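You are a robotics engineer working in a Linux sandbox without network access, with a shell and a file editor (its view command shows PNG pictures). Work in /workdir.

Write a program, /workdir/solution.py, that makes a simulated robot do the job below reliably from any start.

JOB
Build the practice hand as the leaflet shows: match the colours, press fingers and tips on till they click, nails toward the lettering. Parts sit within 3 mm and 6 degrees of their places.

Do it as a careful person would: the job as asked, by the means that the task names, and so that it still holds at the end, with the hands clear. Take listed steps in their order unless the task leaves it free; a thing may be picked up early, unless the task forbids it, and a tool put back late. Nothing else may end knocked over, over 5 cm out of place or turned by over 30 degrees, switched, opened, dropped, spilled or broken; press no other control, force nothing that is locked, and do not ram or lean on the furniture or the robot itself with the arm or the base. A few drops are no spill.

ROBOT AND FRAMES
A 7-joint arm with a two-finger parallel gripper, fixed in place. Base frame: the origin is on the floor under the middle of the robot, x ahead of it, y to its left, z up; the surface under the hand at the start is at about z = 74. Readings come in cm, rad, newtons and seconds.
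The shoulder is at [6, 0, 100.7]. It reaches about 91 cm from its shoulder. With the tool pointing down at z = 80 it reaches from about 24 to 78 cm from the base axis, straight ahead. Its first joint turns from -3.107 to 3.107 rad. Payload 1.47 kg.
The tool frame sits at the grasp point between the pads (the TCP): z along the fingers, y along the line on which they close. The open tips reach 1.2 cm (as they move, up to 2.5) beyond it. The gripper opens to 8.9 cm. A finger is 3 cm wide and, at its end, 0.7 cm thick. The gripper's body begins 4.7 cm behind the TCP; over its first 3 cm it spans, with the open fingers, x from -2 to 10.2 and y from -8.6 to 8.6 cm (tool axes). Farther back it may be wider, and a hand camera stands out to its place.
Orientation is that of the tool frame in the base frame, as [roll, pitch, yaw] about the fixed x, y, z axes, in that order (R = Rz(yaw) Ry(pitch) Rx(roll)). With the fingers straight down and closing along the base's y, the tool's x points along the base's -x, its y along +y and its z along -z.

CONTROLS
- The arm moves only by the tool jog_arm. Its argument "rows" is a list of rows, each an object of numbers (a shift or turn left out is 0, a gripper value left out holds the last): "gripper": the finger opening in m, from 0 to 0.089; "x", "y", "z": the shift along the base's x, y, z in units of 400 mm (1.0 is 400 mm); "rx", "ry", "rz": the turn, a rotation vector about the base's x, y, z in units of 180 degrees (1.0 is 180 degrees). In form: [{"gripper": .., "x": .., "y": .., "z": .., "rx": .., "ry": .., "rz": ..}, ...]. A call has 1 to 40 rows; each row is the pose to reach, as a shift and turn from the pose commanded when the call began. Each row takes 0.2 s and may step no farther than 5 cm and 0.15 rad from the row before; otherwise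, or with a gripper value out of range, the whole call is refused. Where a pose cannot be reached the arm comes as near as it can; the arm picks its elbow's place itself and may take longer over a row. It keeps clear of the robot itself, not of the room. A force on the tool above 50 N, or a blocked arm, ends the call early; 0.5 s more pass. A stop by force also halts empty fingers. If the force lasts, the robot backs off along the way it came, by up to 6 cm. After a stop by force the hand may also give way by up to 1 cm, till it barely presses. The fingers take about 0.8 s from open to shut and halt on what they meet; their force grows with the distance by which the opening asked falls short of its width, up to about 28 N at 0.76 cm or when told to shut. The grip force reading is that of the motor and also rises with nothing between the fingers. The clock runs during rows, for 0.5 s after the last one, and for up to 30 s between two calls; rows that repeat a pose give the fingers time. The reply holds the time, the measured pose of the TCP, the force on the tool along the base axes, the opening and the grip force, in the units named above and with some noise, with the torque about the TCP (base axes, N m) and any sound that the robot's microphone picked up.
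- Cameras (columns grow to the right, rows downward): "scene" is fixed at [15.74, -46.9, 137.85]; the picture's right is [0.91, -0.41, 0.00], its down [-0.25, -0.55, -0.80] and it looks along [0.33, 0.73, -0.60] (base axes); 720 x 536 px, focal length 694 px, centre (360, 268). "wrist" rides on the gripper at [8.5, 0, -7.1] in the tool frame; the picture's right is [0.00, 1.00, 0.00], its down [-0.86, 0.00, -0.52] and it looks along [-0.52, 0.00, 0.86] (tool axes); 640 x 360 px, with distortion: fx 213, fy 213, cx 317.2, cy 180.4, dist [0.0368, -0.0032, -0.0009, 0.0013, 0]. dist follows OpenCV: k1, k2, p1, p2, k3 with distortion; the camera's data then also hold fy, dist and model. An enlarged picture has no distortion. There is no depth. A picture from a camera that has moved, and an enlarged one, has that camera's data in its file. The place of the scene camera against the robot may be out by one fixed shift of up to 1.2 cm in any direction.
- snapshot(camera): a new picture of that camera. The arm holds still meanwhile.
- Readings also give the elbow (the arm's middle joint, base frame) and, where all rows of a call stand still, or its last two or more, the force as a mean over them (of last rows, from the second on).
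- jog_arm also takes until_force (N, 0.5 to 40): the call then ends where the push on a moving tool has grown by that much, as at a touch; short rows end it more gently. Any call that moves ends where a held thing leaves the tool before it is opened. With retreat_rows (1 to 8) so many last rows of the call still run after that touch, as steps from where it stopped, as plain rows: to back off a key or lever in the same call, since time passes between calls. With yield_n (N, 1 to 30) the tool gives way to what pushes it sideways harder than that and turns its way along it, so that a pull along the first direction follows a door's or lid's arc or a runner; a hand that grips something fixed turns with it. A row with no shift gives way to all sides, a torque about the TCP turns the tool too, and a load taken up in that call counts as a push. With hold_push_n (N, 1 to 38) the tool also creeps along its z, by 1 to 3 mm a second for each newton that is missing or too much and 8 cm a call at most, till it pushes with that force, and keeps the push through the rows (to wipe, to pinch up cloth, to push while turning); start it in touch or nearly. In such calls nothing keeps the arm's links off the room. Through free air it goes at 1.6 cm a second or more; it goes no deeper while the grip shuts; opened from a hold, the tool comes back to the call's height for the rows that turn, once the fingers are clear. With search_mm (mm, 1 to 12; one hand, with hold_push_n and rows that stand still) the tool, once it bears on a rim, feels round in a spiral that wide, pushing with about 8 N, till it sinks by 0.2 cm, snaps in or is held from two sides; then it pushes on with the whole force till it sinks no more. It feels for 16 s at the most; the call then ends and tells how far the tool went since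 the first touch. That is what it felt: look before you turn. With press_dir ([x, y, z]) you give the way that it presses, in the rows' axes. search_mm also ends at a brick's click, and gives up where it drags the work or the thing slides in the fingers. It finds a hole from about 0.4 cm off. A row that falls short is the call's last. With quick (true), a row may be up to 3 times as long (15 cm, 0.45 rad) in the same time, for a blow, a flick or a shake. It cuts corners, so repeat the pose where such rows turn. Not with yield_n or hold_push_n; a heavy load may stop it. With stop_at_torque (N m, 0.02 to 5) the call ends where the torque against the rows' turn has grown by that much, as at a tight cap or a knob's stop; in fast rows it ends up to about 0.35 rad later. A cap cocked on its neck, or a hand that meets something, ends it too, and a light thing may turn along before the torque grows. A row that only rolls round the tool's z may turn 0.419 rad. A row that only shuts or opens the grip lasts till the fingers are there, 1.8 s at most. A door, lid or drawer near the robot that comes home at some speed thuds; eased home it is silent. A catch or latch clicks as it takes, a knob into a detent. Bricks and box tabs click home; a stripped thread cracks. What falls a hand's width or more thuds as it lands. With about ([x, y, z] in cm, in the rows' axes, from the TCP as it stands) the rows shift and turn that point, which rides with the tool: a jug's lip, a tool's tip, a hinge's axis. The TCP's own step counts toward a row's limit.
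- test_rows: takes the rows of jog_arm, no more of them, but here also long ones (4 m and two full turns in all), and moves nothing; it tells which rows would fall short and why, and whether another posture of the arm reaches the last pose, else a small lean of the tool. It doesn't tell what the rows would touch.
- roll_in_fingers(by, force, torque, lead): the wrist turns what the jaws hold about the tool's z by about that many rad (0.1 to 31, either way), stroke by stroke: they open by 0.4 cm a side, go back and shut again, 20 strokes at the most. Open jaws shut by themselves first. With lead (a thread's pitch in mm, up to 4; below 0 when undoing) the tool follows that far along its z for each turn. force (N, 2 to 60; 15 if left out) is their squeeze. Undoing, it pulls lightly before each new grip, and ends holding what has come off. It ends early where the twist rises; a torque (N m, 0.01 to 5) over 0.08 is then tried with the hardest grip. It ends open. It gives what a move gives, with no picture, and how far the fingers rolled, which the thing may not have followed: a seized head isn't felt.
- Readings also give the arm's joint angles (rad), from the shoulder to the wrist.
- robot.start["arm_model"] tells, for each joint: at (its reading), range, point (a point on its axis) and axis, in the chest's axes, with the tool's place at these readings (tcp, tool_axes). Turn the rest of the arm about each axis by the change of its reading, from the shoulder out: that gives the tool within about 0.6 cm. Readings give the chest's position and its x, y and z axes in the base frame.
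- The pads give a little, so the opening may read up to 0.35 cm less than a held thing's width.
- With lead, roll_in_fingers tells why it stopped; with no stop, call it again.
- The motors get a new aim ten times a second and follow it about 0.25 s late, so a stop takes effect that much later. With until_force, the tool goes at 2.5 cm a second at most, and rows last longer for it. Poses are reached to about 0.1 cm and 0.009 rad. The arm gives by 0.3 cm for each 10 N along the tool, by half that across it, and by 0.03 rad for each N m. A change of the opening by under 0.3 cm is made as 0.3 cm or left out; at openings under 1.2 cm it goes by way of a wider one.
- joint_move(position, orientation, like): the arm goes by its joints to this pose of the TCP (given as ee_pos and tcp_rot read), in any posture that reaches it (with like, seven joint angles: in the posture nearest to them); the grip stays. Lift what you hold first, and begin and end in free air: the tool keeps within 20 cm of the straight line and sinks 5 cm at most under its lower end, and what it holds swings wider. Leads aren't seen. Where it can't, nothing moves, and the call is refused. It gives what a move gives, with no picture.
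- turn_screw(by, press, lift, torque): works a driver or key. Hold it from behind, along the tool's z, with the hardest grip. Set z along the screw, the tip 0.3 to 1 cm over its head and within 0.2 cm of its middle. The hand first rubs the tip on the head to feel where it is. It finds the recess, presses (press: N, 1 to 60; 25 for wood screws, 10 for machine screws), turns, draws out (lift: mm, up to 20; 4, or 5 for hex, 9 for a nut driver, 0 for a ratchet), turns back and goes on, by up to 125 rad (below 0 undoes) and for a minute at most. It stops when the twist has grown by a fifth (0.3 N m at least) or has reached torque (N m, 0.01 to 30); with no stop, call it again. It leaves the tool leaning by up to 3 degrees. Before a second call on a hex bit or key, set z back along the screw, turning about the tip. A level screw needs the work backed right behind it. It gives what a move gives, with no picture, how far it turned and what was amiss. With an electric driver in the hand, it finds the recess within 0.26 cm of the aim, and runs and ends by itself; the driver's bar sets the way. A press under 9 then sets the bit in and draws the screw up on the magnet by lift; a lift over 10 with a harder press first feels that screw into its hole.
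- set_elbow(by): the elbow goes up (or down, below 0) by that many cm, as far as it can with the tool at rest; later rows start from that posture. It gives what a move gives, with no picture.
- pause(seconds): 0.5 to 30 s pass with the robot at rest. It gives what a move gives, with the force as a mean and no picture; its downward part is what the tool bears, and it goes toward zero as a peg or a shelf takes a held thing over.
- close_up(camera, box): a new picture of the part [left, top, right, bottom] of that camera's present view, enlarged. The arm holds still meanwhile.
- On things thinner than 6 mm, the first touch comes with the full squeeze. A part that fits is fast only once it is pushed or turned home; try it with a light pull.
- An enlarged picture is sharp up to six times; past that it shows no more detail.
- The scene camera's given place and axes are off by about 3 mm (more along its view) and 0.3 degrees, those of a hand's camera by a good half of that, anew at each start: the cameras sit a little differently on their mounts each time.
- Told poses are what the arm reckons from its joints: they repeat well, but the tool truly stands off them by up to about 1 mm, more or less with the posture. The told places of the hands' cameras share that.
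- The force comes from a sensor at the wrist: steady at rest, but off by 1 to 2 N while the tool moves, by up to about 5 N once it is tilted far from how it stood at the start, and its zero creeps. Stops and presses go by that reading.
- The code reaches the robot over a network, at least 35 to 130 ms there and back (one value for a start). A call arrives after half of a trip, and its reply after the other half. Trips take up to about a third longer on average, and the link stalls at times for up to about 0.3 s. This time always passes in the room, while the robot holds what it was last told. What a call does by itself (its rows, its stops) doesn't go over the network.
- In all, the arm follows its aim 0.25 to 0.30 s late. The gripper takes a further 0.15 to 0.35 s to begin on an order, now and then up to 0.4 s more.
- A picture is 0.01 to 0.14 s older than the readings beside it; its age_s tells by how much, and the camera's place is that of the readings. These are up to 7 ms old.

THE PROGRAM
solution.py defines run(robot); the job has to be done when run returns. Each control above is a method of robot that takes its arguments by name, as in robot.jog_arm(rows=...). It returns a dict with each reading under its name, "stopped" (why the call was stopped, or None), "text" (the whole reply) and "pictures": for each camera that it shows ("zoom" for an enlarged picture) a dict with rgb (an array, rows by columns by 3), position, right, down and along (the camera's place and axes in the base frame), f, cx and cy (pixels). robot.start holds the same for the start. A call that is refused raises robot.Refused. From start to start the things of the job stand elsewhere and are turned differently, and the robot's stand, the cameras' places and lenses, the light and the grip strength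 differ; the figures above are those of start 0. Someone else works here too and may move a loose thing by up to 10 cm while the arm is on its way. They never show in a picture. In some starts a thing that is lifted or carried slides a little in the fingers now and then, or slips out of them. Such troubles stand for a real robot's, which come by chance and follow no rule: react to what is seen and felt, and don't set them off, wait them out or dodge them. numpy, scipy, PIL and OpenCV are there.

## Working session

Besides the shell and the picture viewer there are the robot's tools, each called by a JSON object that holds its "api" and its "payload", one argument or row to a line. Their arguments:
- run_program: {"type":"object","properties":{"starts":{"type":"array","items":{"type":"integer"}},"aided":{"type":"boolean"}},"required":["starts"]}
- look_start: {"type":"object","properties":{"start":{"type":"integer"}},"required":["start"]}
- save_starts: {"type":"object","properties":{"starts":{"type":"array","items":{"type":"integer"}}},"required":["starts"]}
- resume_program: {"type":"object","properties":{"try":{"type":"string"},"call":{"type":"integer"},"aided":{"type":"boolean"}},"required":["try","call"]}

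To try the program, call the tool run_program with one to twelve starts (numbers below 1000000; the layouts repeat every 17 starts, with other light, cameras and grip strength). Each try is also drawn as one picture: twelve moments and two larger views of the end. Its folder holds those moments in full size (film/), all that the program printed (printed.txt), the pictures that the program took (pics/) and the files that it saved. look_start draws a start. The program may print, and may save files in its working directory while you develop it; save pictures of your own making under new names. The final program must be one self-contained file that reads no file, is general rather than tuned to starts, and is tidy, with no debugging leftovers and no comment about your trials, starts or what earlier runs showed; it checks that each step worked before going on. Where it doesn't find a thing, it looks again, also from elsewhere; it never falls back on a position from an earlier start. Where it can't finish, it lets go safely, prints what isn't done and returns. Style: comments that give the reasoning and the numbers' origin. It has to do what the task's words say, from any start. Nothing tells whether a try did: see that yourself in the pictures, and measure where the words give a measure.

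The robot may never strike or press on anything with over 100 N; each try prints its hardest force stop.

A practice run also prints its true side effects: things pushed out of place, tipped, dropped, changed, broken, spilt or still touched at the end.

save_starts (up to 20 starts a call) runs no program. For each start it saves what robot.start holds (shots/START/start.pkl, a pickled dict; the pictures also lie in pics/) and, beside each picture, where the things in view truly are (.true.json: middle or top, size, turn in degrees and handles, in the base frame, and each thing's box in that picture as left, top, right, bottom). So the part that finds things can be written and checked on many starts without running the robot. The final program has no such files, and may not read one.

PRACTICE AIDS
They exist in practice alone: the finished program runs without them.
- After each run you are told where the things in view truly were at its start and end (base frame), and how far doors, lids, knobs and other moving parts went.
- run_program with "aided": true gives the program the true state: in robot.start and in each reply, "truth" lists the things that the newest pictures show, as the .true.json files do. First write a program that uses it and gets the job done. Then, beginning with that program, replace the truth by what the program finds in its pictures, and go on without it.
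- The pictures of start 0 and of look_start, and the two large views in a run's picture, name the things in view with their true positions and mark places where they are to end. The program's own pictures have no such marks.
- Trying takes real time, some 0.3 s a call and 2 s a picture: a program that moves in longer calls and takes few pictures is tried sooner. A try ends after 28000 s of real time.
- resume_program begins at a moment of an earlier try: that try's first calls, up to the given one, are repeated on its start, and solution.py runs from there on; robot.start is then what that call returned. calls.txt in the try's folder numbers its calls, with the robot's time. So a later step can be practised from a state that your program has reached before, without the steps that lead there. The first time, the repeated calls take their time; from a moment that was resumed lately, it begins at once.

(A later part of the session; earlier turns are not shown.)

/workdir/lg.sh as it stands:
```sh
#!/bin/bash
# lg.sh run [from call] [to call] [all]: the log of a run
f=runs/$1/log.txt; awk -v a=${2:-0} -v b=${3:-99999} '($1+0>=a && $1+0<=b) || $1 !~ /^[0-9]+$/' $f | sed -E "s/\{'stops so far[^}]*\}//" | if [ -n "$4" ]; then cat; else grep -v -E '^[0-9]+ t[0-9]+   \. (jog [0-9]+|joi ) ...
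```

```bash
cd /workdir && cat src/g_room.py; ./lg.sh 030_start13 930 1000 | head -80
```

```text
# ---------------------------------------------------------------- room to move

def surface(pieces, spacing):
    """Points all over convex pieces, about so far apart."""
    points = []
    for corners in pieces:
        for triangle in corners[ConvexHull(corners).simplices]:
            n = int(np.linalg.norm(triangle - np.roll(triangle, 1, 0), axis=1).max() / spacing) + 1
            i, j = np.triu_indices(n + 1)
            points.append(np.column_stack([i, j - i, n - j]) @ triangle / n)
    points = np.vstack(points)
    first = np.unique(np.round(points / (0.8 * spacing)), axis=0, return_index=True)[1]
    return np.vstack([points[first], *pieces]).astype(np.float32)


@functools.lru_cache(maxsize=None)
def hand_points(millimetres):
    opening = millimetres / 10
    return np.vstack([surface(jaws_solid(opening).corners, 0.3), surface(hand_pieces(opening), 0.8)])


def hand_at(tool, opening):
    return carry(tool, hand_points(round(10 * opening)))


class Clutter:
    """Height maps of the floor (table and boards) and of what stands on it.  What clears them
    at some pose can also come straight down to that pose."""
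    CELL = 0.125
    MARGINS = (0.125, 0.25, 0.5, 1.0, 2.0)

    def __init__(self, things, boards, level):
        corners = np.vstack([carry(pose, solid.points) for solid, pose in things + boards] or [Z])
        self.corner = corners.min(0)[:2] - 10
        self.count = 8 * (1 + (corners.max(0)[:2] + 10 - self.corner).astype(int))
        self.floor = self.widen(self.draw(boards, level), 2)
        self.tops, top, done = [], self.draw(things, 0), 0
        for cells in (round(margin / self.CELL) for margin in self.MARGINS):
            top, done = self.widen(top, cells - done), cells
            self.tops.append(top)
        # For the arm's links: cells of 1 cm, widened by 7 cm in all.
        self.coarse = self.widen(np.maximum(top[::8, ::8], self.floor[::8, ::8]), 5)

    def draw(self, things, ground):
        heights = np.full(self.count, ground, np.float32)
        for solid, pose in things:
            for corners, planes in zip(solid.corners, solid.planes):
                corners, planes = carry(pose, corners), planes @ inverse(pose)
                cells = (corners[:, :2] - self.corner) / self.CELL - 0.5
                low = cells.min(0).astype(int)
                mask = np.zeros(cells.max(0).astype(int) + 2 - low, np.uint8)
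                hull = cv2.convexHull(np.round(16 * (cells - low)[:, ::-1]).astype(np.int32))
                i, j = (np.argwhere(cv2.fillConvexPoly(mask, hull, 1, shift=4)) + low).T
                places = np.column_stack([self.corner + self.CELL * (np.column_stack([i, j]) + 0.5),
                                          np.zeros(len(i)), np.ones(len(i))])
                roofs = planes[planes[:, 2] > 0.3]
                top = np.min(-places @ roofs.T / roofs[:, 2], axis=1, initial=corners[:, 2].max())
                heights[i, j] = np.maximum(heights[i, j], top)
        return heights

    @staticmethod
    def widen(heights, cells):
        for i in range(cells):      # squares and crosses in turn make nearly a disc
            heights = cv2.dilate(heights, cv2.getStructuringElement(
                cv2.MORPH_RECT if i % 2 == 0 else cv2.MORPH_CROSS, (3, 3)))
        return heights

    def cells(self, points):
        return tuple(np.clip((points[:, :2] - self.corner) / self.CELL, 0, self.count - 1).astype(int).T)

    def gap(self, points):
        """The least height of the points over the floor."""
        return np.min(points[:, 2] - self.floor[self.cells(points)])

    def room(self, points):
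        """The widest of the margins that all the points keep from the things."""
        cells, kept = self.cells(points), 0.0
        for margin, top in zip(self.MARGINS, self.tops):
            if np.any(points[:, 2] < top[cells] + margin):
                break
            kept = margin
        return kept

    def spares(self, chain, joints):
        """Whether the wrist and the forearm, 6.5 cm in radius at most, keep clear."""
        tool, points, _ = chain.forward(joints)
        line = np.vstack([carry(tool, [[0, 0, -22], [0, 0, -25]]), np.linspace(points[4], points[3], 9)])
        i, j = self.cells(line)
        return np.all(line[:, 2] > self.coarse[i // 8, j // 8] + 7.5)


LEVEL = 0.12      # a slope: the longest finger has 0.14 with one end on a board's edge


class World:
    """What is known to stand on the table."""

    def __init__(self):
        self.level = 74.0
        self.parts = make_parts()
        self.base, self.ring, self.palm = self.parts[:3]
        self.base.built = self.base.home = self.base.right = True
        self.boards, self.fixtures = [], []

    def things(self, *without):
        return self.fixtures + [(part.solid, part.pose) for part in self.parts
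                                if part.pose is not None and part not in without]

    def clutter(self, *without):
        return Clutter(self.things(*without), self.boards, self.level)

    def loose(self, near, within, *without):
        """The loose parts within so many cm of a point, the nearest first."""
        away = {part: np.linalg.norm((part.centre() - near)[:2]) for part in self.parts
                if part.pose is not None and not part.built and part not in without}
        return sorted((part for part in away if away[part] < within), key=away.get)

    def table(self):
        """Points that span the part of the table on which things may be set down: the boards lie
        side by side along its front, with 40 cm of it to either side and 7 cm before them."""
        first, second = (pose[:3, 3] for _, pose in self.boards)
        around = carry(turn(Z, heading(first - second)), block((-20, 20), (-3, 3), (0,)))
        return np.vstack([carry(pose, solid.points) + more for solid, pose in self.boards for more in around])[:, :2]

    def floor(self, points):
        """The height of what a part would lie on at each point: table, board or base."""
        heights = np.full(np.shape(points)[:-1], self.level)
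        for solid, pose in self.boards:
            on = np.all(np.abs(carry(inverse(pose), points)[..., :2]) < solid.points.max(0)[:2], axis=-1)
            heights = np.where(on, self.level + BOARD_THICK, heights)
        if self.base.pose is not None:
            out = np.linalg.norm(carry(inverse(self.base.pose), points)[..., :2] / BASE_SIZE[:2], axis=-1)
            dome = np.interp(out, (0.4, 1), (BASE_CROWN, BASE_SIZE[2]))
            heights = np.where(out < 1, self.level + dome, heights)
        return heights

    def gap(self, part, pose):
        """How far a part at a pose is over the floor.  One that stands or lies level rests on
        what is under its middle; one that leans, on whatever it meets first."""
        points = carry(pose, part.solid.points)
        leans = LEVEL < abs(pose[2, 2]) < np.sqrt(1 - LEVEL ** 2)
        return np.min(points[:, 2] - self.floor(points if leans else part.centre(pose)))

    def settle(self, part, pose, eye):
        """A loose part's pose, slid along the line of sight till it rests on the floor."""
        sight = part.centre(pose) - eye
        poses = [shift(rise * sight / sight[2]) @ pose for rise in sorted(np.arange(-2, 2, 0.1), key=abs)]
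        return min(poses, key=lambda pose: max(0.15, abs(self.gap(part, pose))))

    def on_floor(self, part, pose, cm=np.inf):
        """A prior for a loose part within so many cm of a pose.  Pictures from above tell its
        height and its pitch far worse than the floor does, unless it lies on other things."""
        centre, level = part.centre(pose), part.kind in ("finger", "tip") and abs(pose[2, 2]) < LEVEL
        if level:       # its taper lets the far end down by 1 to 3 degrees
            pitch = unit(np.cross(Z, pose[:3, 2])) * (pose[2, 2] + 0.03)
            pose = nudge(pose, np.append([0, 0, 0], pitch), centre)
        gap = self.gap(part, pose)
        known = 0.25 if abs(gap) > 0.4 else 0.04 if pose[2, 2] > 0.99 else 0.08
        rests = resting(part, shift(-gap * (gap < 0.4) * Z) @ pose, known, 0.04 if level else 0.15)
        return lambda new: np.append(rests(new), (part.centre(new) - centre)[:2] / cm)

    def on_seat(self, part, cm, yaw=1.0):
        """A prior for a part that is built in, within so many cm and degrees of yaw of where it
        was last seen.  Its height is that of its seat."""
        guess = part.pose.copy()
        guess[2, 3] = self.level if part is self.base else self.seat(part)[2, 3]
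        lean = dict(base=0.05, ring=0.2, palm=0.3).get(part.kind, 0.6)
        return near(guess, [cm, cm, 0.03], [lean, lean, yaw])

    def host(self, part):
        """What a part goes onto."""
        if part.kind == "tip":
            return next(p for p in self.parts if p.kind == "finger" and p.colour == part.colour)
        return self.palm if part.kind == "finger" else self.base

    def move(self, part, pose):
        """Notes a part's new pose; what is built onto it goes along."""
        for other in self.parts[1:]:
            if other.built and part.built and self.host(other) is part:
                self.move(other, pose @ inverse(part.pose) @ other.pose)
        part.pose = pose

    def askew(self, part):
        """By how many degrees a tip's nail is turned from the lettering."""
        return heading((inverse(self.base.pose) @ part.pose)[:3, 0]) * (part.kind == "tip")

    def depth(self, part):
        """How far the post or the peg stands up from a part's seat."""
        ring = POST[2] - BASE_CROWN
        return dict(ring=ring, palm=ring - RING_SIZE[2]).get(part.kind, PEG_HEIGHT)

    def seat(self, part):
        """The pose that a part is to have, on its host as that stands now."""
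        if part.kind in ("ring", "palm"):
            return self.base.pose @ shift(0, 0, BASE_CROWN + RING_SIZE[2] * (part.kind == "palm"))
        palm = self.palm.pose if self.palm.built else self.seat(self.palm)
        x, z = PALM_PEGS[part.colour]
        seat = palm @ shift(x, 0, z)
        if part.kind == "tip":
            finger = self.host(part)
            top = (finger.pose if finger.built else seat) @ shift(0, 0, FINGER_LENGTH[part.colour])
            seat = frame(seat[:3, :3], top[:3, 3])
        return seat
930 t1043 confirm red finger q 0.99 v1 moved [0.06 -0.03 0.01] 1.6 T(0) d[0.07 -0.01 0.05] tilt 0/0 yaw 12/-5
930 t1043 grasp red finger fit merit -0.41 lean 0 camz 0.00 w 2.14 open 3.33 q [0.5 0.5 -0.0 2.0 0.0 0.7 0.0]
931 t1044   . jog 1  [53.08 26.65 80.83] F [0.2 0.1 -0.1] o 3.41 0.00   
932 t1046   . jog 9 {'until_force': 4.0} [53.09 26.68 76.84] F [0.4 0.4 0.2] o 3.41 0.00   
933 t1048   . jog 1  [53.08 26.70 76.84] F [0.2 0.3 0.1] o 2.16 27.70   
934 t1048   . jog 2  [53.05 26.69 78.81] F [0.3 -0.1 -0.1] o 2.16 28.40   
935 t1050   . pau  {'seconds': 0.5} [53.05 26.69 78.79] F [0.3 -0.1 -0.3] o 2.16 27.80   
936 t1050 held red finger q 0.93 slid [-0.06 -0.01 0.02] turned [0.2 -0.6 -1.3] T(0) d[-0.01 -0.04 -0.02] tilt 1/0 yaw 28/-5
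936 t1050   == step red finger 8 cpu 14
937 t1052   . jog 11  [47.94 38.45 86.08] F [0.5 0.0 -0.2] o 2.16 28.10   
938 t1055   . jog 11  [36.21 51.68 91.16] F [0.6 0.1 -0.2] o 2.16 28.20   
938 t1055  travelled 22 [0.9 0.5 0.2 1.5 -0.0 1.1 -1.6] [-0.3 0.1 0.4 -0.0 -0.3 0.0 0.2]
939 t1056   . pau  {'seconds': 0.5} [36.18 51.70 91.17] F [0.2 0.2 -0.2] o 2.16 27.90   
941 t1056 confirm palm q 0.01 v1 moved [0.03 0.05 0.01] 0.1 T(0) d[-34.44 5.66 6.45] tilt 0/93 yaw 155/53
942 t1058   . set  {'by': 2.9916010359697935} [36.14 51.70 91.17] F [0.3 0.1 -0.1] o 2.16 28.30   {'out of reach, approached as far as the arm can': 'row 1'}
942 t1058 elbow 0.99 [-0.19 0.03 0.25 -0.00 -0.15 0.01 0.09]
943 t1058   . jog 2  [29.06 55.07 90.08] F [0.4 0.2 -0.3] o 2.16 28.20   
943 t1058  travelled 2 [1.1 0.5 0.1 1.6 -0.0 1.1 -1.5] [-0.3 0.0 0.4 -0.0 -0.2 0.0 0.1]
944 t1060   . pau  {'seconds': 0.5} [28.99 55.14 90.09] F [0.4 0.1 -0.3] o 2.16 28.20   
945 t1060 held red finger q 0.99 slid [-0.01 0.00 0.01] turned [-0.0 -0.2 -0.3] T(0) d[0.05 0.01 -0.03] tilt 0/0 yaw 156/122
946 t1060 confirm palm q 0.00 v1 moved [0.00 -0.00 0.01] 0.0 T(0) d[-34.46 5.61 6.45] tilt 0/93 yaw 155/53
946 t1060 PRINT Trying again: the palm has moved
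946 t1060 ==== build palm 1 cpu 14
947 t1062   . jog 7  [48.33 37.11 85.02] F [0.1 0.1 0.2] o 2.16 27.70   
948 t1064   . jog 7  [53.33 26.72 78.85] F [0.2 0.1 0.2] o 2.16 28.50   
949 t1065   . pau  {'seconds': 0.5} [53.32 26.73 78.88] F [0.1 0.0 0.1] o 2.16 27.60   
950 t1065 held red finger q 0.99 slid [-0.01 0.00 0.01] turned [-0.1 0.1 -1.9] T(0) d[-0.04 -0.04 -0.05] tilt 0/0 yaw 122/87
951 t1066   . jog 1 {'until_force': 5.0} [53.35 26.68 78.40] F [0.0 0.1 0.1] o 2.16 27.10   
952 t1068   . jog 11 {'until_force': 3.0} [53.42 26.71 76.86] F [0.0 0.2 0.6] o 2.16 28.20  stopped in row 8: FORCE 
952 t1068 set down [0.10 -0.00 -0.02]
953 t1070   . jog 1  [53.34 26.74 76.85] F [0.2 0.2 -0.1] o 3.16 0.00   
954 t1071   . jog 3  [53.33 26.68 80.91] F [0.2 0.2 -0.1] o 3.16 0.10   
954 t1071   == step palm 2 cpu 15
955 t1072   . pau  {'seconds': 0.5} [53.35 26.70 80.86] F [0.4 -0.1 0.0] o 3.16 0.10   
957 t1074   . jog 7  [42.40 48.73 88.74] F [0.8 -0.3 -0.2] o 3.16 0.20   
958 t1077   . jog 7  [21.37 60.97 97.32] F [0.2 0.4 -0.2] o 3.16 0.00   
959 t1078   . pau  {'seconds': 0.5} [21.33 60.97 97.37] F [0.2 0.2 0.0] o 3.16 0.10   
960 t1078 confirm palm q 0.00 v1 moved [-0.00 -0.00 0.00] 0.0 T(0) d[-34.45 5.57 6.45] tilt 0/93 yaw 155/53
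961 t1081   . jog 8  [19.37 56.66 97.40] F [0.6 0.1 -0.1] o 3.16 0.20   
961 t1081  travelled 8 [1.3 0.3 0.1 1.6 -0.3 1.2 -1.7] [-0.3 0.0 0.4 -0.0 -0.1 0.0 0.1]
962 t1082   . pau  {'seconds': 0.5} [19.39 56.65 97.40] F [0.5 0.0 0.0] o 3.16 0.00   
963 t1082 confirm palm q 0.00 v1 moved [-0.00 -0.01 -0.00] 0.0 T(0) d[-34.45 5.56 6.45] tilt 0/93 yaw 155/53
964 t1086   . jog 14  [20.83 55.09 97.02] F [0.4 0.2 -0.1] o 3.16 0.10   
965 t1089   . jog 13  [22.59 53.63 97.09] F [0.3 0.3 -0.1] o 3.16 0.00   
966 t1092   . jog 13  [24.74 52.18 97.43] F [0.3 -0.1 -0.2] o 3.16 0.00   
967 t1093   . pau  {'seconds': 0.5} [24.69 52.17 97.41] F [0.2 0.1 -0.2] o 3.16 0.10   
968 t1093 confirm palm q 0.00 v1 moved [-0.00 -0.01 -0.00] 0.0 T(0) d[-34.45 5.56 6.45] tilt 0/93 yaw 155/53
968 t1093 PRINT Trying again: no viewpoint
968 t1093   == step palm 3 cpu 16
970 t1093 confirm palm q 0.00 v1 moved [-0.00 0.01 0.00] 0.0 T(0) d[-34.45 5.58 6.45] tilt 0/93 yaw 155/53
971 t1096   . jog 11  [29.36 55.55 97.33] F [-0.1 0.2 -0.5] o 3.16 0.00   
972 t1098   . pau  {'seconds': 0.5} [29.33 55.56 97.34] F [0.2 0.4 0.1] o 3.16 0.00   
973 t1098 confirm palm q 0.00 v1 moved [-0.00 -0.00 0.00] 0.0 T(0) d[-34.45 5.56 6.45] tilt 0/93 yaw 155/53
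974 t1100   . jog 11  [25.68 58.54 98.13] F [0.4 -0.1 -0.2] o 3.16 0.10   
974 t1100  travelled 11 [1.3 0.5 -0.0 1.3 0.0 1.3 0.3] [-0.2 0.0 0.3 0.0 -0.2 -0.0 0.1]
975 t1102   . pau  {'seconds': 0.5} [25.69 58.52 98.14] F [0.4 0.0 -0.1] o 3.16 0.10   
976 t1102 confirm palm q 0.00 v1 moved [-0.00 -0.00 0.00] 0.0 T(0) d[-34.45 5.57 6.45] tilt 0/93 yaw 155/53
976 t1102 PRINT Trying again: no viewpoint
976 t1102   == step palm 4 cpu 17
978 t1102 confirm palm q 0.00 v1 moved [0.01 -0.01 -0.00] 0.0 T(0) d[-34.44 5.56 6.45] tilt 0/93 yaw 155/53
979 t1105   . jog 11  [21.91 61.49 97.44] F [0.2 0.4 0.4] o 3.16 0.10   
979 t1105  travelled 11 [1.4 0.8 0.0 0.8 -0.2 1.7 -0.7] [-0.2 0.0 0.4 0.0 -0.3 0.0 0.1]
980 t1106   . pau  {'seconds': 0.5} [21.93 61.48 97.38] F [0.3 0.2 -0.1] o 3.16 0.10   
981 t1106 confirm palm q 0.00 v1 moved [0.00 0.00 -0.00] 0.0 T(0) d[-34.45 5.57 6.45] tilt 0/93 yaw 155/53
982 t1109   . jog 10  [19.56 56.16 97.34] F [0.5 -0.2 -0.2] o 3.16 0.20   
982 t1109  travelled 10 [1.3 0.3 0.2 1.7 -0.3 1.1 -1.8] [-0.4 0.1 0.5 -0.0 -0.2 0.1 0.1]
983 t1110   . pau  {'seconds': 0.5} [19.58 56.21 97.37] F [0.2 0.1 -0.2] o 3.16 0.00   
984 t1110 confirm palm q 0.00 v1 moved [-0.00 -0.01 -0.00] 0.0 T(0) d[-34.45 5.56 6.45] tilt 0/93 yaw 155/53
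984 t1110 PRINT Trying again: no viewpoint
984 t1110   == step palm 5 cpu 18
986 t1110 confirm palm q 0.00 v1 moved [0.00 -0.00 -0.00] 0.0 T(0) d[-34.45 5.57 6.45] tilt 0/93 yaw 155/53
987 t1114   . jog 14  [21.15 54.66 96.99] F [0.4 0.2 -0.1] o 3.16 0.10   
988 t1118   . jog 13  [22.93 53.43 97.01] F [0.2 0.2 -0.1] o 3.16 0.10   
989 t1121   . jog 13  [25.11 52.11 97.48] F [0.3 0.3 0.1] o 3.16 0.00   
989 t1121  travelled 40 [1.4 0.2 -0.2 1.9 0.2 0.9 2.5] [-0.4 -0.0 0.4 -0.0 -0.1 -0.0 0.1]
990 t1122   . pau  {'seconds': 0.5} [25.10 52.11 97.43] F [0.2 0.3 -0.2] o 3.16 0.10   
991 t1122 confirm palm q 0.00 v1 moved [-0.00 0.00 0.00] 0.0 T(0) d[-34.45 5.57 6.45] tilt 0/93 yaw 155/53
992 t1124   . jog 8  [28.98 54.76 97.36] F [0.0 0.4 -0.1] o 3.16 0.20   
992 t1124  travelled 8 [1.2 0.4 -0.1 1.5 0.3 1.3 1.5] [-0.3 0.0 0.4 0.0 -0.2 -0.0 0.1]
993 t1125   . pau  {'seconds': 0.5} [28.98 54.73 97.37] F [0.1 0.2 -0.2] o 3.16 0.00   
```

```bash
cd /workdir && cat src/h_plan.py
```

```text
# ---------------------------------------------------------------- planning

# use: "fit" goes on to the seat; "stand" sets a lying part upright; "shift" moves it as it is.
Grasp = namedtuple("Grasp", "merit use tool held width opening joints", defaults=(None, None))


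def pinches(pose, line, across, leans, depths, bite=0.26):
    """Ways to pinch a part along a line in it (two ends), the jaws closing along across:
    (tool, lean, length of the line between the pads).  The pads' lower corner goes so deep
    under the line's middle; the hand leans to either side, its camera up or down.  The line
    counts where the tips reach past it by bite: the rubber ends 1.1 mm short of them, and
    another 1.5 mm are for errors."""
    line = carry(pose, np.linspace(*line, 21))
    length = np.linalg.norm(line[-1] - line[0])
    up = pose[:3, 2] if abs(pose[2, 2]) > 0.7 else np.cross(pose[:3, 2], across)
    up = unit(up) * np.sign(up[2])
    grip = frame(np.column_stack([np.cross(across, up), across, up]), line[10])
    places = np.arange(-length / 2 - 0.5, length / 2 + 2.6, 0.25)
    for side, lean, x, depth in itertools.product((0, 180), leans, places, depths):
        tips = grip @ turn(Z, side) @ shift(x, 0, -depth) @ turn(Y, lean) @ shift(-1.58, 0, 0) @ DOWN
        local = carry(inverse(tips), line)
        covered = length * np.mean((np.abs(local[:, 0]) < 1.3) & (local[:, 2] < -bite))
        if covered > 0.4:
            for camera in (0, 180):
                yield tips @ turn(Z, camera), lean, covered


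def drop(held, opening):
    """How far a part falls from a hand that stands it up and goes down till it touches."""
    return max(0.0, -hand_at(inverse(held), opening)[:, 2].min())


def grasps(part, pose, aside=0.0):
    """All ways to take a part at a pose, whatever is around it, the best first.
    aside: how far along the part's x the pads are to lie when it is fitted."""
    found, lies = [], abs(pose[2, 2]) < 0.7

    def add(merit, use, tips, width, pose=pose):
        tool = tips @ shift(0, 0, -jaw_tip(width))
        found.append(Grasp(merit, use, tool, inverse(tool) @ pose, width))

    def add_lying(line, across, width, leans, depths, fall):
        for tips, lean, covered in pinches(pose, line, across, leans, depths):
            add(min(covered, 1.5) - 0.02 * lean - 4, "shift", tips, width)
            if angle(tips[:3, 2], -pose[:3, 2]) < 71:
                falls = drop(found[-1].held, width)
                if falls < fall:
                    add(min(covered, 1.1) - 0.8 * falls / fall, "stand", tips, width)

    if part.kind in ("finger", "tip"):
        if part.kind == "finger":
            width, top = sum(FINGER_RADII[part.colour]) + 0.06, FINGER_LENGTH[part.colour] - 0.1
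        else:       # a tip narrows from 1.7 cm up; its nail stands out to one side
            width, top = 2 * TIP_RADIUS[part.colour] + NAIL_RISE, 1.7
        if lies:
            line, across = (0.1 * Z, top * Z), unit(np.cross(Z, pose[:3, 2]))
            add_lying(line, across, width, (0, 12, 25, 30, 36, 45), (0.9, 0.75, 0.6), 0.9)
            # Beside a pin or a board's edge the jaws get down no farther than to its axis.  The
            # rubber still holds a round part 20 degrees above its widest, enough to move it.
            for depth in np.arange(0.45, -0.2, -0.1):
                for tips, lean, covered in pinches(pose, line, across, (0, 10), (depth,), -0.18):
                    add(min(covered, 1.5) - 0.02 * lean + 3 * depth - 6, "shift", tips, width)
            return sorted(found, key=lambda g: -g.merit)
        # In the hand the jaws must close from front to back, or the neighbours are in the way.
        # A lean lengthens the arm's reach by 4 mm a degree, and gets the body off a tall neighbour.
        low = max(0.3, top - 3.4)
        middle = -NAIL_RISE / 2 * (part.kind == "tip")
        for yaw in range(0, 360, 15):
            turned = pose @ turn(Z, yaw)
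            if part.kind == "finger" or yaw == 0:
                for camera, lean in itertools.product((0, 180), (0, 8, -8, 16, -16, 28, -28)):
                    tips = turned @ tool_pose((aside, middle, low + 0.02 * abs(lean)), camera, lean)
                    add(-0.1 * abs(lean), "fit", tips, width, turned)
            for lean in (0, 25):
                add(-3 - 0.02 * lean, "shift", turned @ tool_pose((0, 0, low + 0.03 * lean), 0, -lean), width)
    elif part.kind == "ring":
        for yaw in range(0, 180, 15):
            across = (pose @ turn(Z, yaw))[:3, 0]
            width = np.ptp(part.solid.points @ turn(Z, yaw)[:3, 0])
            # Across a diagonal the ring may turn in the jaws, and in a deep grip their tips would
            # meet the base: such grips only move it.
            for merit, use, depths in ((0, "fit", (0.5,)), (-3 - (yaw % 90 > 0), "shift", (0.55, 0.7))):
                for tips, lean, covered in pinches(pose, (0.35 * Z, 1.1 * Z), across,
                                                   (0, 15, 30, 40, 50, 58), depths):
                    off = abs(carry(inverse(tips), carry(pose, 0.7 * Z))[0])
                    if off < 1.0 and (use == "shift" or yaw % 90 == 0):
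                        add(merit + covered - 0.02 * lean - 0.3 * off + 0.14 * (5.8 - width), use, tips, width)
    else:
        pegs, pegs_width = (9.1 * Z, 9.9 * Z), 2 * (PALM_PEGS["purple"][0] + PEG_RADIUS)
        if lies:
            # It is stood up by the outer pegs.  The pads go down beside its shoulders, 2.7 mm off
            # them: as it is lifted it swings down till those bear on the pads.
            up = pose[:3, 1] * np.sign(pose[2, 1])
            edge = frame(np.column_stack([pose[:3, 2], np.cross(up, pose[:3, 2]), up]), carry(pose, 9.27 * Z))
            for camera, lean in itertools.product((0, 180), (0, 8, -8)):
                tips = (edge @ shift(0.015 * abs(lean), 0, 0) @ turn(Y, lean)
                        @ shift(1.58, 0, -1.0 + 0.05 * max(lean, 0)) @ DOWN @ turn(Z, camera))
                add(-0.06 * abs(lean) - (camera == 0), "stand", tips, pegs_width)
            add_lying((0.1 * Z, 1.4 * Z), pose[:3, 0], 2 * PALM_PROFILE[0][1], (25, 35, 45), (0.6, 0.9), 0)
        else:
            for yaw, lean in itertools.product((0, 180), (0, 10, 20, 30, 40, -10, -20, -30, -40)):
                tips = pose @ tool_pose((0, 0, 7.0), yaw, lean) @ shift(0, 0, 2.0)
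                add(-0.03 * abs(lean), "fit", tips, 3.2)
                add(-0.03 * abs(lean) - 3, "shift", tips, 3.2)
            for tips, lean, covered in pinches(pose, pegs, pose[:3, 0], (0, 15, 25, 35, 45), (0.35, 0.5)):
                add(covered - 0.02 * lean - 4.5, "shift", tips, pegs_width)
    return sorted(found, key=lambda g: -g.merit)


class Planner:
    """Finds postures, paths, grasps and free places."""

    def __init__(self, arm, world):
        self.arm, self.chain, self.world = arm, arm.chain, world

    def bearing(self, point):
        return heading(point - self.chain.shoulder)

    def distance(self, point):
        return np.linalg.norm((point - self.chain.shoulder)[:2])

    def posture(self, tool, clutter, guess=None, slack=0.0):
        """Easy joint angles for a pose, with the arm clear of the table and of its own stand;
        or None."""
        ahead = np.radians(self.bearing(tool[:3, 3]))
        if np.linalg.norm(carry(tool, -24.7 * Z) - self.chain.shoulder) > 73:      # the links' length
            return None
        guesses = [[ahead, 0.5, 0, 1.5, roll, 1.1, 0] for roll in (0, 1.5, -1.5)]
        for start in guesses if guess is None else [guess]:
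            joints = self.chain.solve(tool, start)
            if (joints is not None and self.chain.easy(joints, slack) and clutter.spares(self.chain, joints)
                    and self.distance(self.chain.forward(joints)[1][4]) > 18):
                return joints

    def present(self):
        """The arm's posture as it would be with the elbow up."""
        joints = self.chain.solve(self.arm.aim, self.arm.joints)
        return self.arm.joints if joints is None else joints

    def load(self, tool, opening, cargo):
        """The points of the hand and of what it holds, given as (solid, pose in the tool)."""
        points = hand_at(tool, opening)
        return np.vstack([points, carry(tool @ cargo[1], cargo[0].points)]) if cargo else points

    def above(self, tool, opening, cargo, clutter, least):
        """The lowest pose over one, by least or more, from which the hand is free to travel."""
        for rise in np.arange(least, 30):
            points = self.load(shift(rise * Z) @ tool, opening, cargo)
            if clutter.room(points) >= 1 and clutter.gap(points) > 1.5:
                break
        return shift(rise * Z) @ tool

    def reach(self, tool, opening, cargo, clutter, slack=0.0):
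        """The posture for a pose that the arm can also come down to; or None."""
        joints = self.posture(tool, clutter, slack=slack)
        if joints is not None and self.posture(self.above(tool, opening, cargo, clutter, 5),
                                               clutter, joints, slack) is not None:
            return joints

    def leg(self, start, end, clutter, cargo, opening):
        """The tool's poses, a row apart, while the joints turn evenly from one (pose, joint
        angles) to another; or None if that way is not clear."""
        change = end[1] - start[1]
        shares = np.linspace(0, 1, 4 + int(np.abs(change[:6]).max() / 0.04 + abs(change[6]) / 0.2))
        errors = [pose[:3, 3] - self.chain.forward(joints)[0][:3, 3] for pose, joints in (start, end)]

        def at(share):
            error = (1 - share) * errors[0] + share * errors[1]
            return shift(error) @ self.chain.forward(start[1] + share * change)[0]

        tools = [at(share) for share in shares]
        for share, tool in zip(shares[1:-1], tools[1:-1]):
            # The margin grows with the distance from the ends.
            spare = min(2.0, 0.4 * apart(tool, start[0]), 0.4 * apart(tool, end[0]))
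            points = self.load(shift(-spare * Z) @ tool, opening, cargo)
            if (clutter.room(points) < 0.5 or clutter.gap(points) < 0.8
                    or not clutter.spares(self.chain, start[1] + share * change)):
                return None
        # On the way down the tool goes at half speed: there the table would back a knock.
        rows = np.cumsum([0] + [max(apart(a, b) / 4.0, twist(a, b) / 7, (a[2, 3] - b[2, 3]) / 2.0)
                                for a, b in zip(tools, tools[1:])])
        marks = np.linspace(0, rows[-1], int(rows[-1]) + 2)[1:-1]
        # The arm lags and would cut the corner at the end: it gets a row to catch up.
        return [at(share) for share in np.interp(marks, rows, shares)] + [end[0]] * 2

    def route(self, goal, joints, clutter, cargo, opening):
        """The poses of a clear way to a goal, as low as it may be: up, across and down."""
        ends = ((self.arm.aim, self.present()), (goal, joints))
        for height in min(self.arm.tool[2, 3], goal[2, 3]) + np.array([0, 4, 8, 12, 17, 23, 30, 38]):
            stops = [ends[0]]
            for tool, angles in ends:
                rise = height - tool[2, 3]
                inward = unit((self.chain.shoulder - tool[:3, 3]) * [1, 1, 0])
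                for back in (0, 0.3 * rise, 0.7 * rise) * bool(rise > 1):
                    raised = shift(rise * Z + back * inward) @ tool
                    there = self.chain.solve(raised, angles)
                    if there is not None and abs(there[6] - angles[6]) < 1 and self.chain.easy(there, 0.2):
                        stops.append((raised, there))
                        break
            stops.append(ends[1])
            poses = []
            for start, end in zip(stops, stops[1:]):
                leg = self.leg(start, end, clutter, cargo, opening)
                if leg is None:
                    break
                poses += leg
            else:
                return poses[:-1]

    def viewpoint(self, target, yaw, slant, distance, off, clutter, cargo=None, screens=()):
        """A free pose and posture with the camera at a distance from a target, as near as may be
        to a yaw and to a slant of its line of sight (toward the camera's side).  That line runs
        at least off degrees from the fingers' direction, and past the screens."""
        wishes = itertools.product(range(-180, 180, 15), (0, 12, 24, 36, 48, -12, -24, -36, -48), (0, 5, 11))
        best = (np.inf, None)
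        for cost, turned, slanted, more in sorted(
                (abs(turned) / 40 + abs(slanted - slant) / 25 + more / 6, turned, slanted, more)
                for turned, slanted, more in wishes):
            if cost >= best[0] - 0.2:
                break
            # The picture begins at -9 degrees; beyond 24 a held thing may be in the way.
            tool = tool_pose((0, 0, 0), yaw + turned, np.clip(0, off - slanted, 24 - slanted))
            sight = (turn(Z, yaw + turned) @ turn(Y, -slanted))[:3, 2]
            eye = target + (distance + more) * sight
            tool = shift(eye - self.arm.camera(tool)[:3, 3]) @ tool
            points = self.load(tool, self.arm.opening, cargo)
            if (clutter.room(points) >= 2 and clutter.gap(points) > 2
                    and first_met(screens, eye, -sight[None])[0][0] > distance + more - 1.2):
                joints = self.posture(tool, clutter)
                if joints is not None and cost + 2 * self.chain.strain(joints) < best[0]:
                    best = cost + 2 * self.chain.strain(joints), (tool, joints)
        return best[1]

    def at_seat(self, tool, opening, cargo, clutter, slack=0.0):
        """The posture for a pose at a seat; or None.  There the jaws graze the neighbours, so
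        only the hand behind them has to have room."""
        behind = hand_at(np.eye(4), opening)[:, 2] < -2
        if clutter.room(hand_at(tool, opening)[behind]) >= 0.25:
            return self.reach(tool, opening, cargo, clutter, slack)

    def seats(self, part, grasp, clutter, slack=0.0):
        """The tool poses and postures that put a held part in its seat, the handiest first."""
        tools = [self.world.seat(part) @ turn(Z, yaw) @ inverse(grasp.held)
                 for yaw in ((0, 180) if part.kind == "ring" else (0,))]
        found = [(tool, self.at_seat(tool, grasp.width + 1, (part.solid, grasp.held), clutter, slack))
                 for tool in tools]
        return sorted((seat for seat in found if seat[1] is not None), key=lambda t: self.chain.strain(t[1]))

    def aside(self, part):
        """The pads are nearly as wide as the gap between two neighbours: keep off a tall one."""
        if part.kind not in ("finger", "tip"):
            return 0.0
        seat = self.world.seat(part)
        tall = [carry(inverse(seat), p.pose[:3, 3])[0] for p in self.world.parts[3:] if p.built
                and p.colour != part.colour and carry(p.pose, p.solid.points)[:, 2].max() > seat[2, 3] + 0.3]
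        tall += [2.0] * (part.colour == "red")          # the palm stands beside the thumb
        return -0.25 * sum({np.sign(x) for x in tall if abs(x) < 2.6})

    def grasp(self, part, pose=None, uses=("fit", "stand", "shift"), like=None, within=180, clutter=None):
        """The best grasp that has room, is in reach and leads on; or None.  Of good ones it takes
        one that is turned little from the pose like, and by within degrees at most."""
        misses, pose = (part.misses, part.pose) if pose is None else ([], pose)
        clutter = clutter or self.world.clutter(part)
        own = Clutter([(part.solid, pose)], [], 0)
        fair, postures, onward = [], {}, {}
        for grasp in grasps(part, pose, self.aside(part)):
            if fair and grasp.merit < max(g.merit for g in fair):
                break
            turned = 0 if like is None else twist(like, grasp.tool)
            shut = hand_at(grasp.tool, grasp.width)
            if grasp.use not in uses or turned > within or clutter.gap(shut) < 0.06:
                continue
            room, opening = 0, None
            for gap in (0.6, 0.4, 0.28):
                wide = min(grasp.width + 2 * gap + 0.4 * (part.kind == "palm"), 8.8)
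                points = hand_at(grasp.tool, wide)
                free = min(clutter.room(points), clutter.room(shut), own.room(points), gap - 0.1)
                if free > room and clutter.gap(points) > 0.06:
                    room, opening = free, wide
            if not room:
                continue
            # Grasps that differ only by a shift share their postures.
            here, there = (tuple(np.round(pose[:3, :2], 2).ravel()) for pose in (grasp.tool, grasp.held))
            if grasp.use == "fit" and there not in onward:
                onward[there] = [joints for _, joints in self.seats(part, grasp, clutter)][:1]
            if grasp.use == "fit" and not onward[there]:
                continue
            if here not in postures:
                postures[here] = self.reach(grasp.tool, opening, None, clutter)
            joints = postures[here]
            if joints is not None:
                missed = sum(twist(miss, grasp.tool) < 4 and apart(miss, grasp.tool) < 0.45 for miss in misses)
                cost = (1.5 * (0.5 - room) + 1.5 * missed + 0.003 * turned + self.chain.strain(joints)
                        + self.chain.strain(onward[there][0] if grasp.use == "fit" else joints))
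                fair.append(grasp._replace(merit=grasp.merit - cost, opening=opening, joints=joints))
        return max(fair, key=lambda g: g.merit, default=None)

    def blocker(self, part, *waiting):
        """A loose part that can be taken and has to go before another can; or None."""
        around = self.world.loose(part.centre(), 14, part, *waiting)
        for count, other in enumerate(around, 1):
            if self.grasp(part, clutter=self.world.clutter(part, *around[:count])):
                return other if self.grasp(other, uses=("stand", "shift")) else self.blocker(other, part, *waiting)

    def regrip(self, part):
        """A grasp of a part that is on its seat, like the one that put it there; or None."""
        clutter, found = self.world.clutter(part), []
        for grasp in grasps(part, part.pose, self.aside(part)):
            if grasp.use == "fit" and twist(grasp.tool @ grasp.held, part.pose) < 1:
                joints = self.at_seat(grasp.tool, grasp.width + 1, None, clutter)
                if joints is not None:
                    found.append(grasp._replace(merit=grasp.merit - twist(grasp.tool, self.arm.tool) / 200,
                                                opening=grasp.width + 1, joints=joints))
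        return max(found, key=lambda grasp: grasp.merit, default=None)

    def spots(self, part, clutter, radius, near):
        """Flat, free places on the table, the most suitable first."""
        corners = self.world.table()
        hull = ConvexHull(corners).equations
        found = []
        for place in block(*(np.arange(a, b, 1.5) for a, b in zip(corners.min(0), corners.max(0))), (0,)):
            inside = -np.max(hull[:, :2] @ place[:2] + hull[:, 2])
            away = self.distance(place)
            if inside > radius and 34 < away < 78:
                place[2] = self.world.floor(place)
                foot, wide = (place + oval(0, r, count=12) for r in (radius, radius + 1.0))
                level = np.all(self.world.floor(wide) == place[2])
                room = min(clutter.room(place + 2.1 * Z + oval(0, r, count=16)) for r in (0, radius, radius + 1))
                if level and room >= 1 and clutter.room(np.vstack([place, foot, wide]) + 0.3 * Z) >= 0.25:
                    # A part within 10 cm of another may be in the way when that one is taken.
                    crowd = sum(10 - np.linalg.norm((other.centre() - place)[:2])
                                for other in self.world.loose(place, 10, part))
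                    awkward = 0.1 * max(0, away - 54) + 0.05 * max(0, self.bearing(place) - 65)
                    found.append((0.05 * np.linalg.norm(place - near) + awkward + 0.2 * crowd
                                  - 0.5 * room - 0.2 * min(inside, 8), place))
        return [place for _, place in sorted(found, key=lambda t: t[0])]

    def landing(self, part, grasp):
        """Where to set a held part down: the tool's pose and posture there, or None."""
        clutter = self.world.clutter(part)
        if grasp.use == "stand" or abs((grasp.tool @ grasp.held)[2, 2]) > 0.7:
            attitude = np.eye(4)
        else:       # it stays lying, but level
            was = grasp.tool @ grasp.held
            attitude = turn(unit(np.cross(was[:3, 2], Z)), angle(was[:3, 2], Z) - 90) @ frame(was[:3, :3])
        shape = carry(attitude, part.solid.points)
        lowest = shape[shape[:, 2] < shape[:, 2].min() + 0.5]
        middle = np.append((lowest.min(0) + lowest.max(0))[:2] / 2, shape[:, 2].min())
        radius = np.linalg.norm((lowest - middle)[:, :2], axis=1).max() + 0.7
        attitude = shift(-middle) @ attitude
        falls = drop(grasp.held, grasp.width) if grasp.use == "stand" else 0.0
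        tried, possible = [(miss @ grasp.held)[:3, 3] for miss in part.misses], []
        for place in self.spots(part, clutter, radius, self.arm.tool[:3, 3]):
            if any(np.linalg.norm(place - other) < 2.5 for other in tried) or len(possible) > 60:
                continue
            tried.append(place)
            ways = []
            for yaw in range(0, 360, 15):
                pose = upright(place, yaw) @ attitude
                tool = shift(falls * Z) @ pose @ inverse(grasp.held)
                points = self.load(tool, min(grasp.width + 1.2, 8.8), (part.solid, grasp.held))
                if clutter.room(points) >= 1 and clutter.gap(points) > -0.3:
                    joints = self.reach(tool, grasp.width, (part.solid, grasp.held), clutter)
                    if joints is not None:
                        way = np.abs(joints - self.present()) @ [2, 2, 1, 2, 1, 1, 0.5]
                        ways.append((way + 5 * self.chain.strain(joints), pose, tool, joints))
            for _, pose, tool, joints in sorted(ways, key=lambda t: t[0])[:5]:
                # The part may turn a little as it is let go, and must still be good to take.
                if all(self.grasp(part, upright(place, more) @ shift(-place) @ pose, ("fit", "stand"),
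                                  clutter=clutter) for more in (-10, 10)):
                    return tool, joints
                possible.append((tool, joints))
        return possible[0] if possible else None
```

```bash
cd /workdir && cat exp/trace.py && ls runs | tail -30 && cat ed.py
```

```text
# ======== development harness
import pickle, os, time, traceback, glob
NAMES=lambda p:{'base':'hand base','ring':'wrist ring','palm':'plastic palm'}.get(p.kind) or ('plastic thumb' if p.name=='red finger' else p.colour+(' pegged finger' if p.kind=='finger' else ' nailed fingertip'))
KNOWN=('stopped','time_s','ee_pos','tcp_rot','wrist_force','ft_torque','opening','grip_force','joint angles','elbow','chest position','chest axes','text','truth','pictures',"joints allow a turn about the tool's z of")
class G: n=0; truth={}; b=None; log=None; t=0; k=0
def R(x,d=2): return '['+' '.join(('%.'+str(d)+'f')%v for v in np.ravel(x))+']'
def LOG(*a):
    G.log.write('%d t%.0f '%(G.n,G.t)+' '.join(R(x) if isinstance(x,np.ndarray) else '%.2f'%x if isinstance(x,float) else str(x) for x in a)+'\n'); G.log.flush()
class Spy:
    def __init__(s,robot): s.robot,s.start,s.Refused=robot,robot.start,robot.Refused
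    def __getattr__(s,name):
        def call(**kw):
            try: r=getattr(s.robot,name)(**kw)
            except s.Refused as e: G.n+=1; LOG('  REFUSED',name,e,{k:R(v) for k,v in kw.items() if k!='rows'},R(G.b.arm.joints)); raise
            G.n+=1; G.t=r.get('time_s',G.t)
            for t in r.get('truth') or []: G.truth[t['name']]=dict(t,n=G.n)
            if 'ee_pos' in r:
                o={k:v for k,v in kw.items() if k not in('rows','position','orientation','like','press_dir')}
                LOG('  .',name[:3],len(kw.get('rows',[])) or '',o or '',R(r['ee_pos']),'F',R(r['wrist_force'],1),'o',r['opening'],r['grip_force'],R(r['ft_torque']) if 'hold_push_n' in kw else '',(r['stopped'] or '').replace('the force on the tool changed by as much as was asked','FORCE').split(';')[0][:80],{k:v for k,v in r.items() if k not in KNOWN and not k.startswith('stop') and k!='mean force'} or '')
                if 'search_mm' in kw: LOG('   text',r['text'][:400].replace('\n',' | '))
            return r
        return call
def vs_truth(part,pose):
    t=G.truth.get(NAMES(part))
    if not t: return ''
    return 'T(%d) d%s tilt %.0f/%d yaw %.0f/%d'%(G.n-t['n'],R(part.centre(pose)-t['centre']),angle(pose[:3,2],Z),t['tilt'],heading(pose[:3,0]),t['yaw'])
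def overlay(views,things,tag):
    os.makedirs('ov',exist_ok=True)
    for j,v in enumerate(views):
        im=np.clip(v.rgb[:,:,::-1],0,255).astype(np.uint8).copy()
        for i,(so,T) in enumerate(things):
            try: P,n,c=outline(so,T,v,[t for k,t in enumerate(things) if k!=i])
            except Exception: continue
            for p in v.project(carry(T,P)): im[int(p[1]),int(p[0]):int(p[0])+2]=(255,255,0)
        cv2.imwrite('ov/%04d_%s_%d.jpg'%(G.n,tag.replace(' ','-'),j),im)
def keep(tag,**kw):
    os.makedirs('fits',exist_ok=True); G.k+=1
    kw['views']=[dict(jpg=cv2.imencode('.jpg',np.clip(v.raw[:,:,::-1],0,255).astype(np.uint8),[1,97,cv2.IMWRITE_JPEG_SAMPLING_FACTOR,cv2.IMWRITE_JPEG_SAMPLING_FACTOR_444])[1],f=v.f,c=v.centre,pose=v.pose,hand=getattr(v,'hand_at',None)) for v in kw['views']]
    pickle.dump(dict(kw,state=state(),truth=G.truth),open('fits/%04d_%d_%s.pkl'%(G.n,G.k,tag.replace(' ','-')),'wb'))
_vi=View.__init__
def _init(s,picture,pose,gains=(1,1,1),hand=()):
    _vi(s,picture,pose,gains,hand); s.raw=picture['rgb']
    if hand and G.b: s.hand_at=(G.b.arm.opening,G.b.arm.tool)
View.__init__=_init
def state():
    b=G.b; w=b.world
    return dict(parts=[{k:v for k,v in vars(p).items() if k not in('solid','probes')} for p in w.parts],boards=[p for _,p in w.boards],fixtures=[p for _,p in w.fixtures],
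        mount=b.arm.mount,gains=b.arm.gains,holds=b.holds and b.holds.name,grasp=b.grasp and tuple(b.grasp),tool=b.arm.tool,joints=b.arm.joints,opening=b.arm.opening,n=G.n)
def restore(b,st):
    w=b.world
    for p,d in zip(w.parts,st['parts']): p.right=d['built']; vars(p).update(d)
    w.base.home=w.base.right=True
    w.boards=[(board_solid(B[0]),P) for B,P in zip(BOARDS,st['boards'])]
    w.fixtures=list(zip([pins_solid(*B[1:]) for B in BOARDS]+[leaflet_solid()],st['fixtures']))
    b.arm.mount,b.arm.gains=st['mount'],st['gains']
    b.holds=next((p for p in w.parts if p.name==st['holds']),None); b.grasp=st['grasp'] and Grasp(*st['grasp'])
def TRACE(tag,*a,views=()):
    b=G.b; w=b.world
    if tag=='recognise':
        p,f=a; LOG(tag,p.name,[round(q,2) for q,P in f],vs_truth(p,f[0][1]) if f else '')
    elif tag=='confirm':
        p,P,q=a; LOG(tag if views[0].scale(p.centre())>35 or q<0.7 else 'cfm',p.name,'q',q,'v%d'%len(views),'moved',p.centre(P)-p.centre(),'%.1f'%twist(P,p.pose),vs_truth(p,P))
        if views[0].scale(p.centre())>25 or q<0.7:
            overlay(views[-1:],[(p.solid,P)]+w.things(p)+b.carried(),'c_'+p.name); keep('c_'+p.name,name=p.name,pose=P,views=views)
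    elif tag=='held':
        p,P,q,g=a; T=b.arm.tool; LOG(tag,p.name,'q',q,'slid',T[:3,:3].T@(p.centre(P)-p.centre(g)),'turned',R(np.degrees(T[:3,:3].T@rotvec(P@inverse(g))),1),vs_truth(p,P))
        overlay(views,[(p.solid,P)],'h_'+p.name); keep('h_'+p.name,name=p.name,pose=P,views=views)
    elif tag=='grasp':
        p,g=a; LOG(tag,p.name,g.use,'merit',float(g.merit),'lean %.0f'%angle(g.tool[:3,2],-Z),'camz %.2f'%g.tool[2,0],'w',float(g.width),'open',float(g.opening),'q',R(g.joints,1))
    elif tag=='seated':
        p=a[0]; d=inverse(w.seat(p))@p.pose; LOG(tag,p.name,d[:3,3],R(np.degrees(rotvec(d)),1),vs_truth(p,p.pose))
    elif tag=='build':
        LOG('==== build' if a[1]==1 else '  == step',a[0] and a[0].name,a[1],'cpu %.0f'%time.process_time()); os.makedirs('state',exist_ok=True); pickle.dump(state(),open('state/%d.pkl'%G.n,'wb'))
        if STOP and a[0] and a[0].name==STOP and w.boards: raise SystemExit
    elif tag=='travelled':
        LOG('cfm' if abs(a[2]).max()<0.3 else '',tag,a[0],R(a[1],1),R(a[2],1))
    else:
        LOG(tag,*[x.name if isinstance(x,Part) else x for x in a])
        if views:
            overlay(views,w.things()+w.boards*(tag=='survey')+b.carried(),tag)
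            if tag=='survey': keep(tag,views=views)
_print=print
def print(*a):
    if G.log is not __import__('sys').stdout and G.log: LOG('PRINT',*a)
    _print(*a)
_bi=Builder.__init__
def _binit(s,robot):
    _bi(s,robot); G.b=s
    if RESUME:
        restore(s,pickle.load(open('/workdir/runs/%s/state/%d.pkl'%RESUME,'rb'))); s.survey=lambda:delattr(s,'survey'); G.n=RESUME[1]; s.arm.calibrated=True
Builder.__init__=_binit
_run=run
def run(robot):
    G.log=open('log.txt','w')
    if RESUME:
        st=pickle.load(open('/workdir/runs/%s/start.pkl'%RESUME[0],'rb')); robot.start['arm_model']=st['arm_model']; now=dict(robot.start); robot.start.update(st)
    pickle.dump(dict(robot.start),open('start.pkl','wb'))
    spy=Spy(robot)
    if RESUME:
        _an=Arm.__init__
        def _ainit(s,r): _an(s,r); s.note(robot.jog_arm(rows=[dict(z=0.0)]))
        Arm.__init__=_ainit
    try: _run(spy)
    except SystemExit: pass
    except Exception: LOG(traceback.format_exc()); _print(traceback.format_exc()[-600:])
    LOG('END cpu %.0f'%time.process_time())
022_start6
023_start102
023_start103
023_start104
023_start105
023_start106
023_start107
023_start108
023_start109
023_start110
024_start111
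024_start112
024_start113
024_start114
024_start115
024_start116
024_start117
024_start118
025_start4
026_start15
027_start13
027_start15
027_start4
027_start6
028_start1
028_start13
028_start5
028_start8
029_start13
030_start13
def sub(f,a,b,n=1):
    f='/workdir/'+(f if '/' in f else 'src/'+[x for x in __import__('os').listdir('/workdir/src') if x.startswith(f+'_')][0])
    s=open(f).read(); assert s.count(a)==n,(f,a,s.count(a)); open(f,'w').write(s.replace(a,b))
def between(f,a,b,new):
    f='/workdir/'+(f if '/' in f else 'src/'+[x for x in __import__('os').listdir('/workdir/src') if x.startswith(f+'_')][0])
    s=open(f).read(); assert s.count(a)==1,(f,a,s.count(a)); i=s.index(a); j=len(s) if b is None else s.index(b,i+1); open(f,'w').write(s[:i]+new+s[j:])
```

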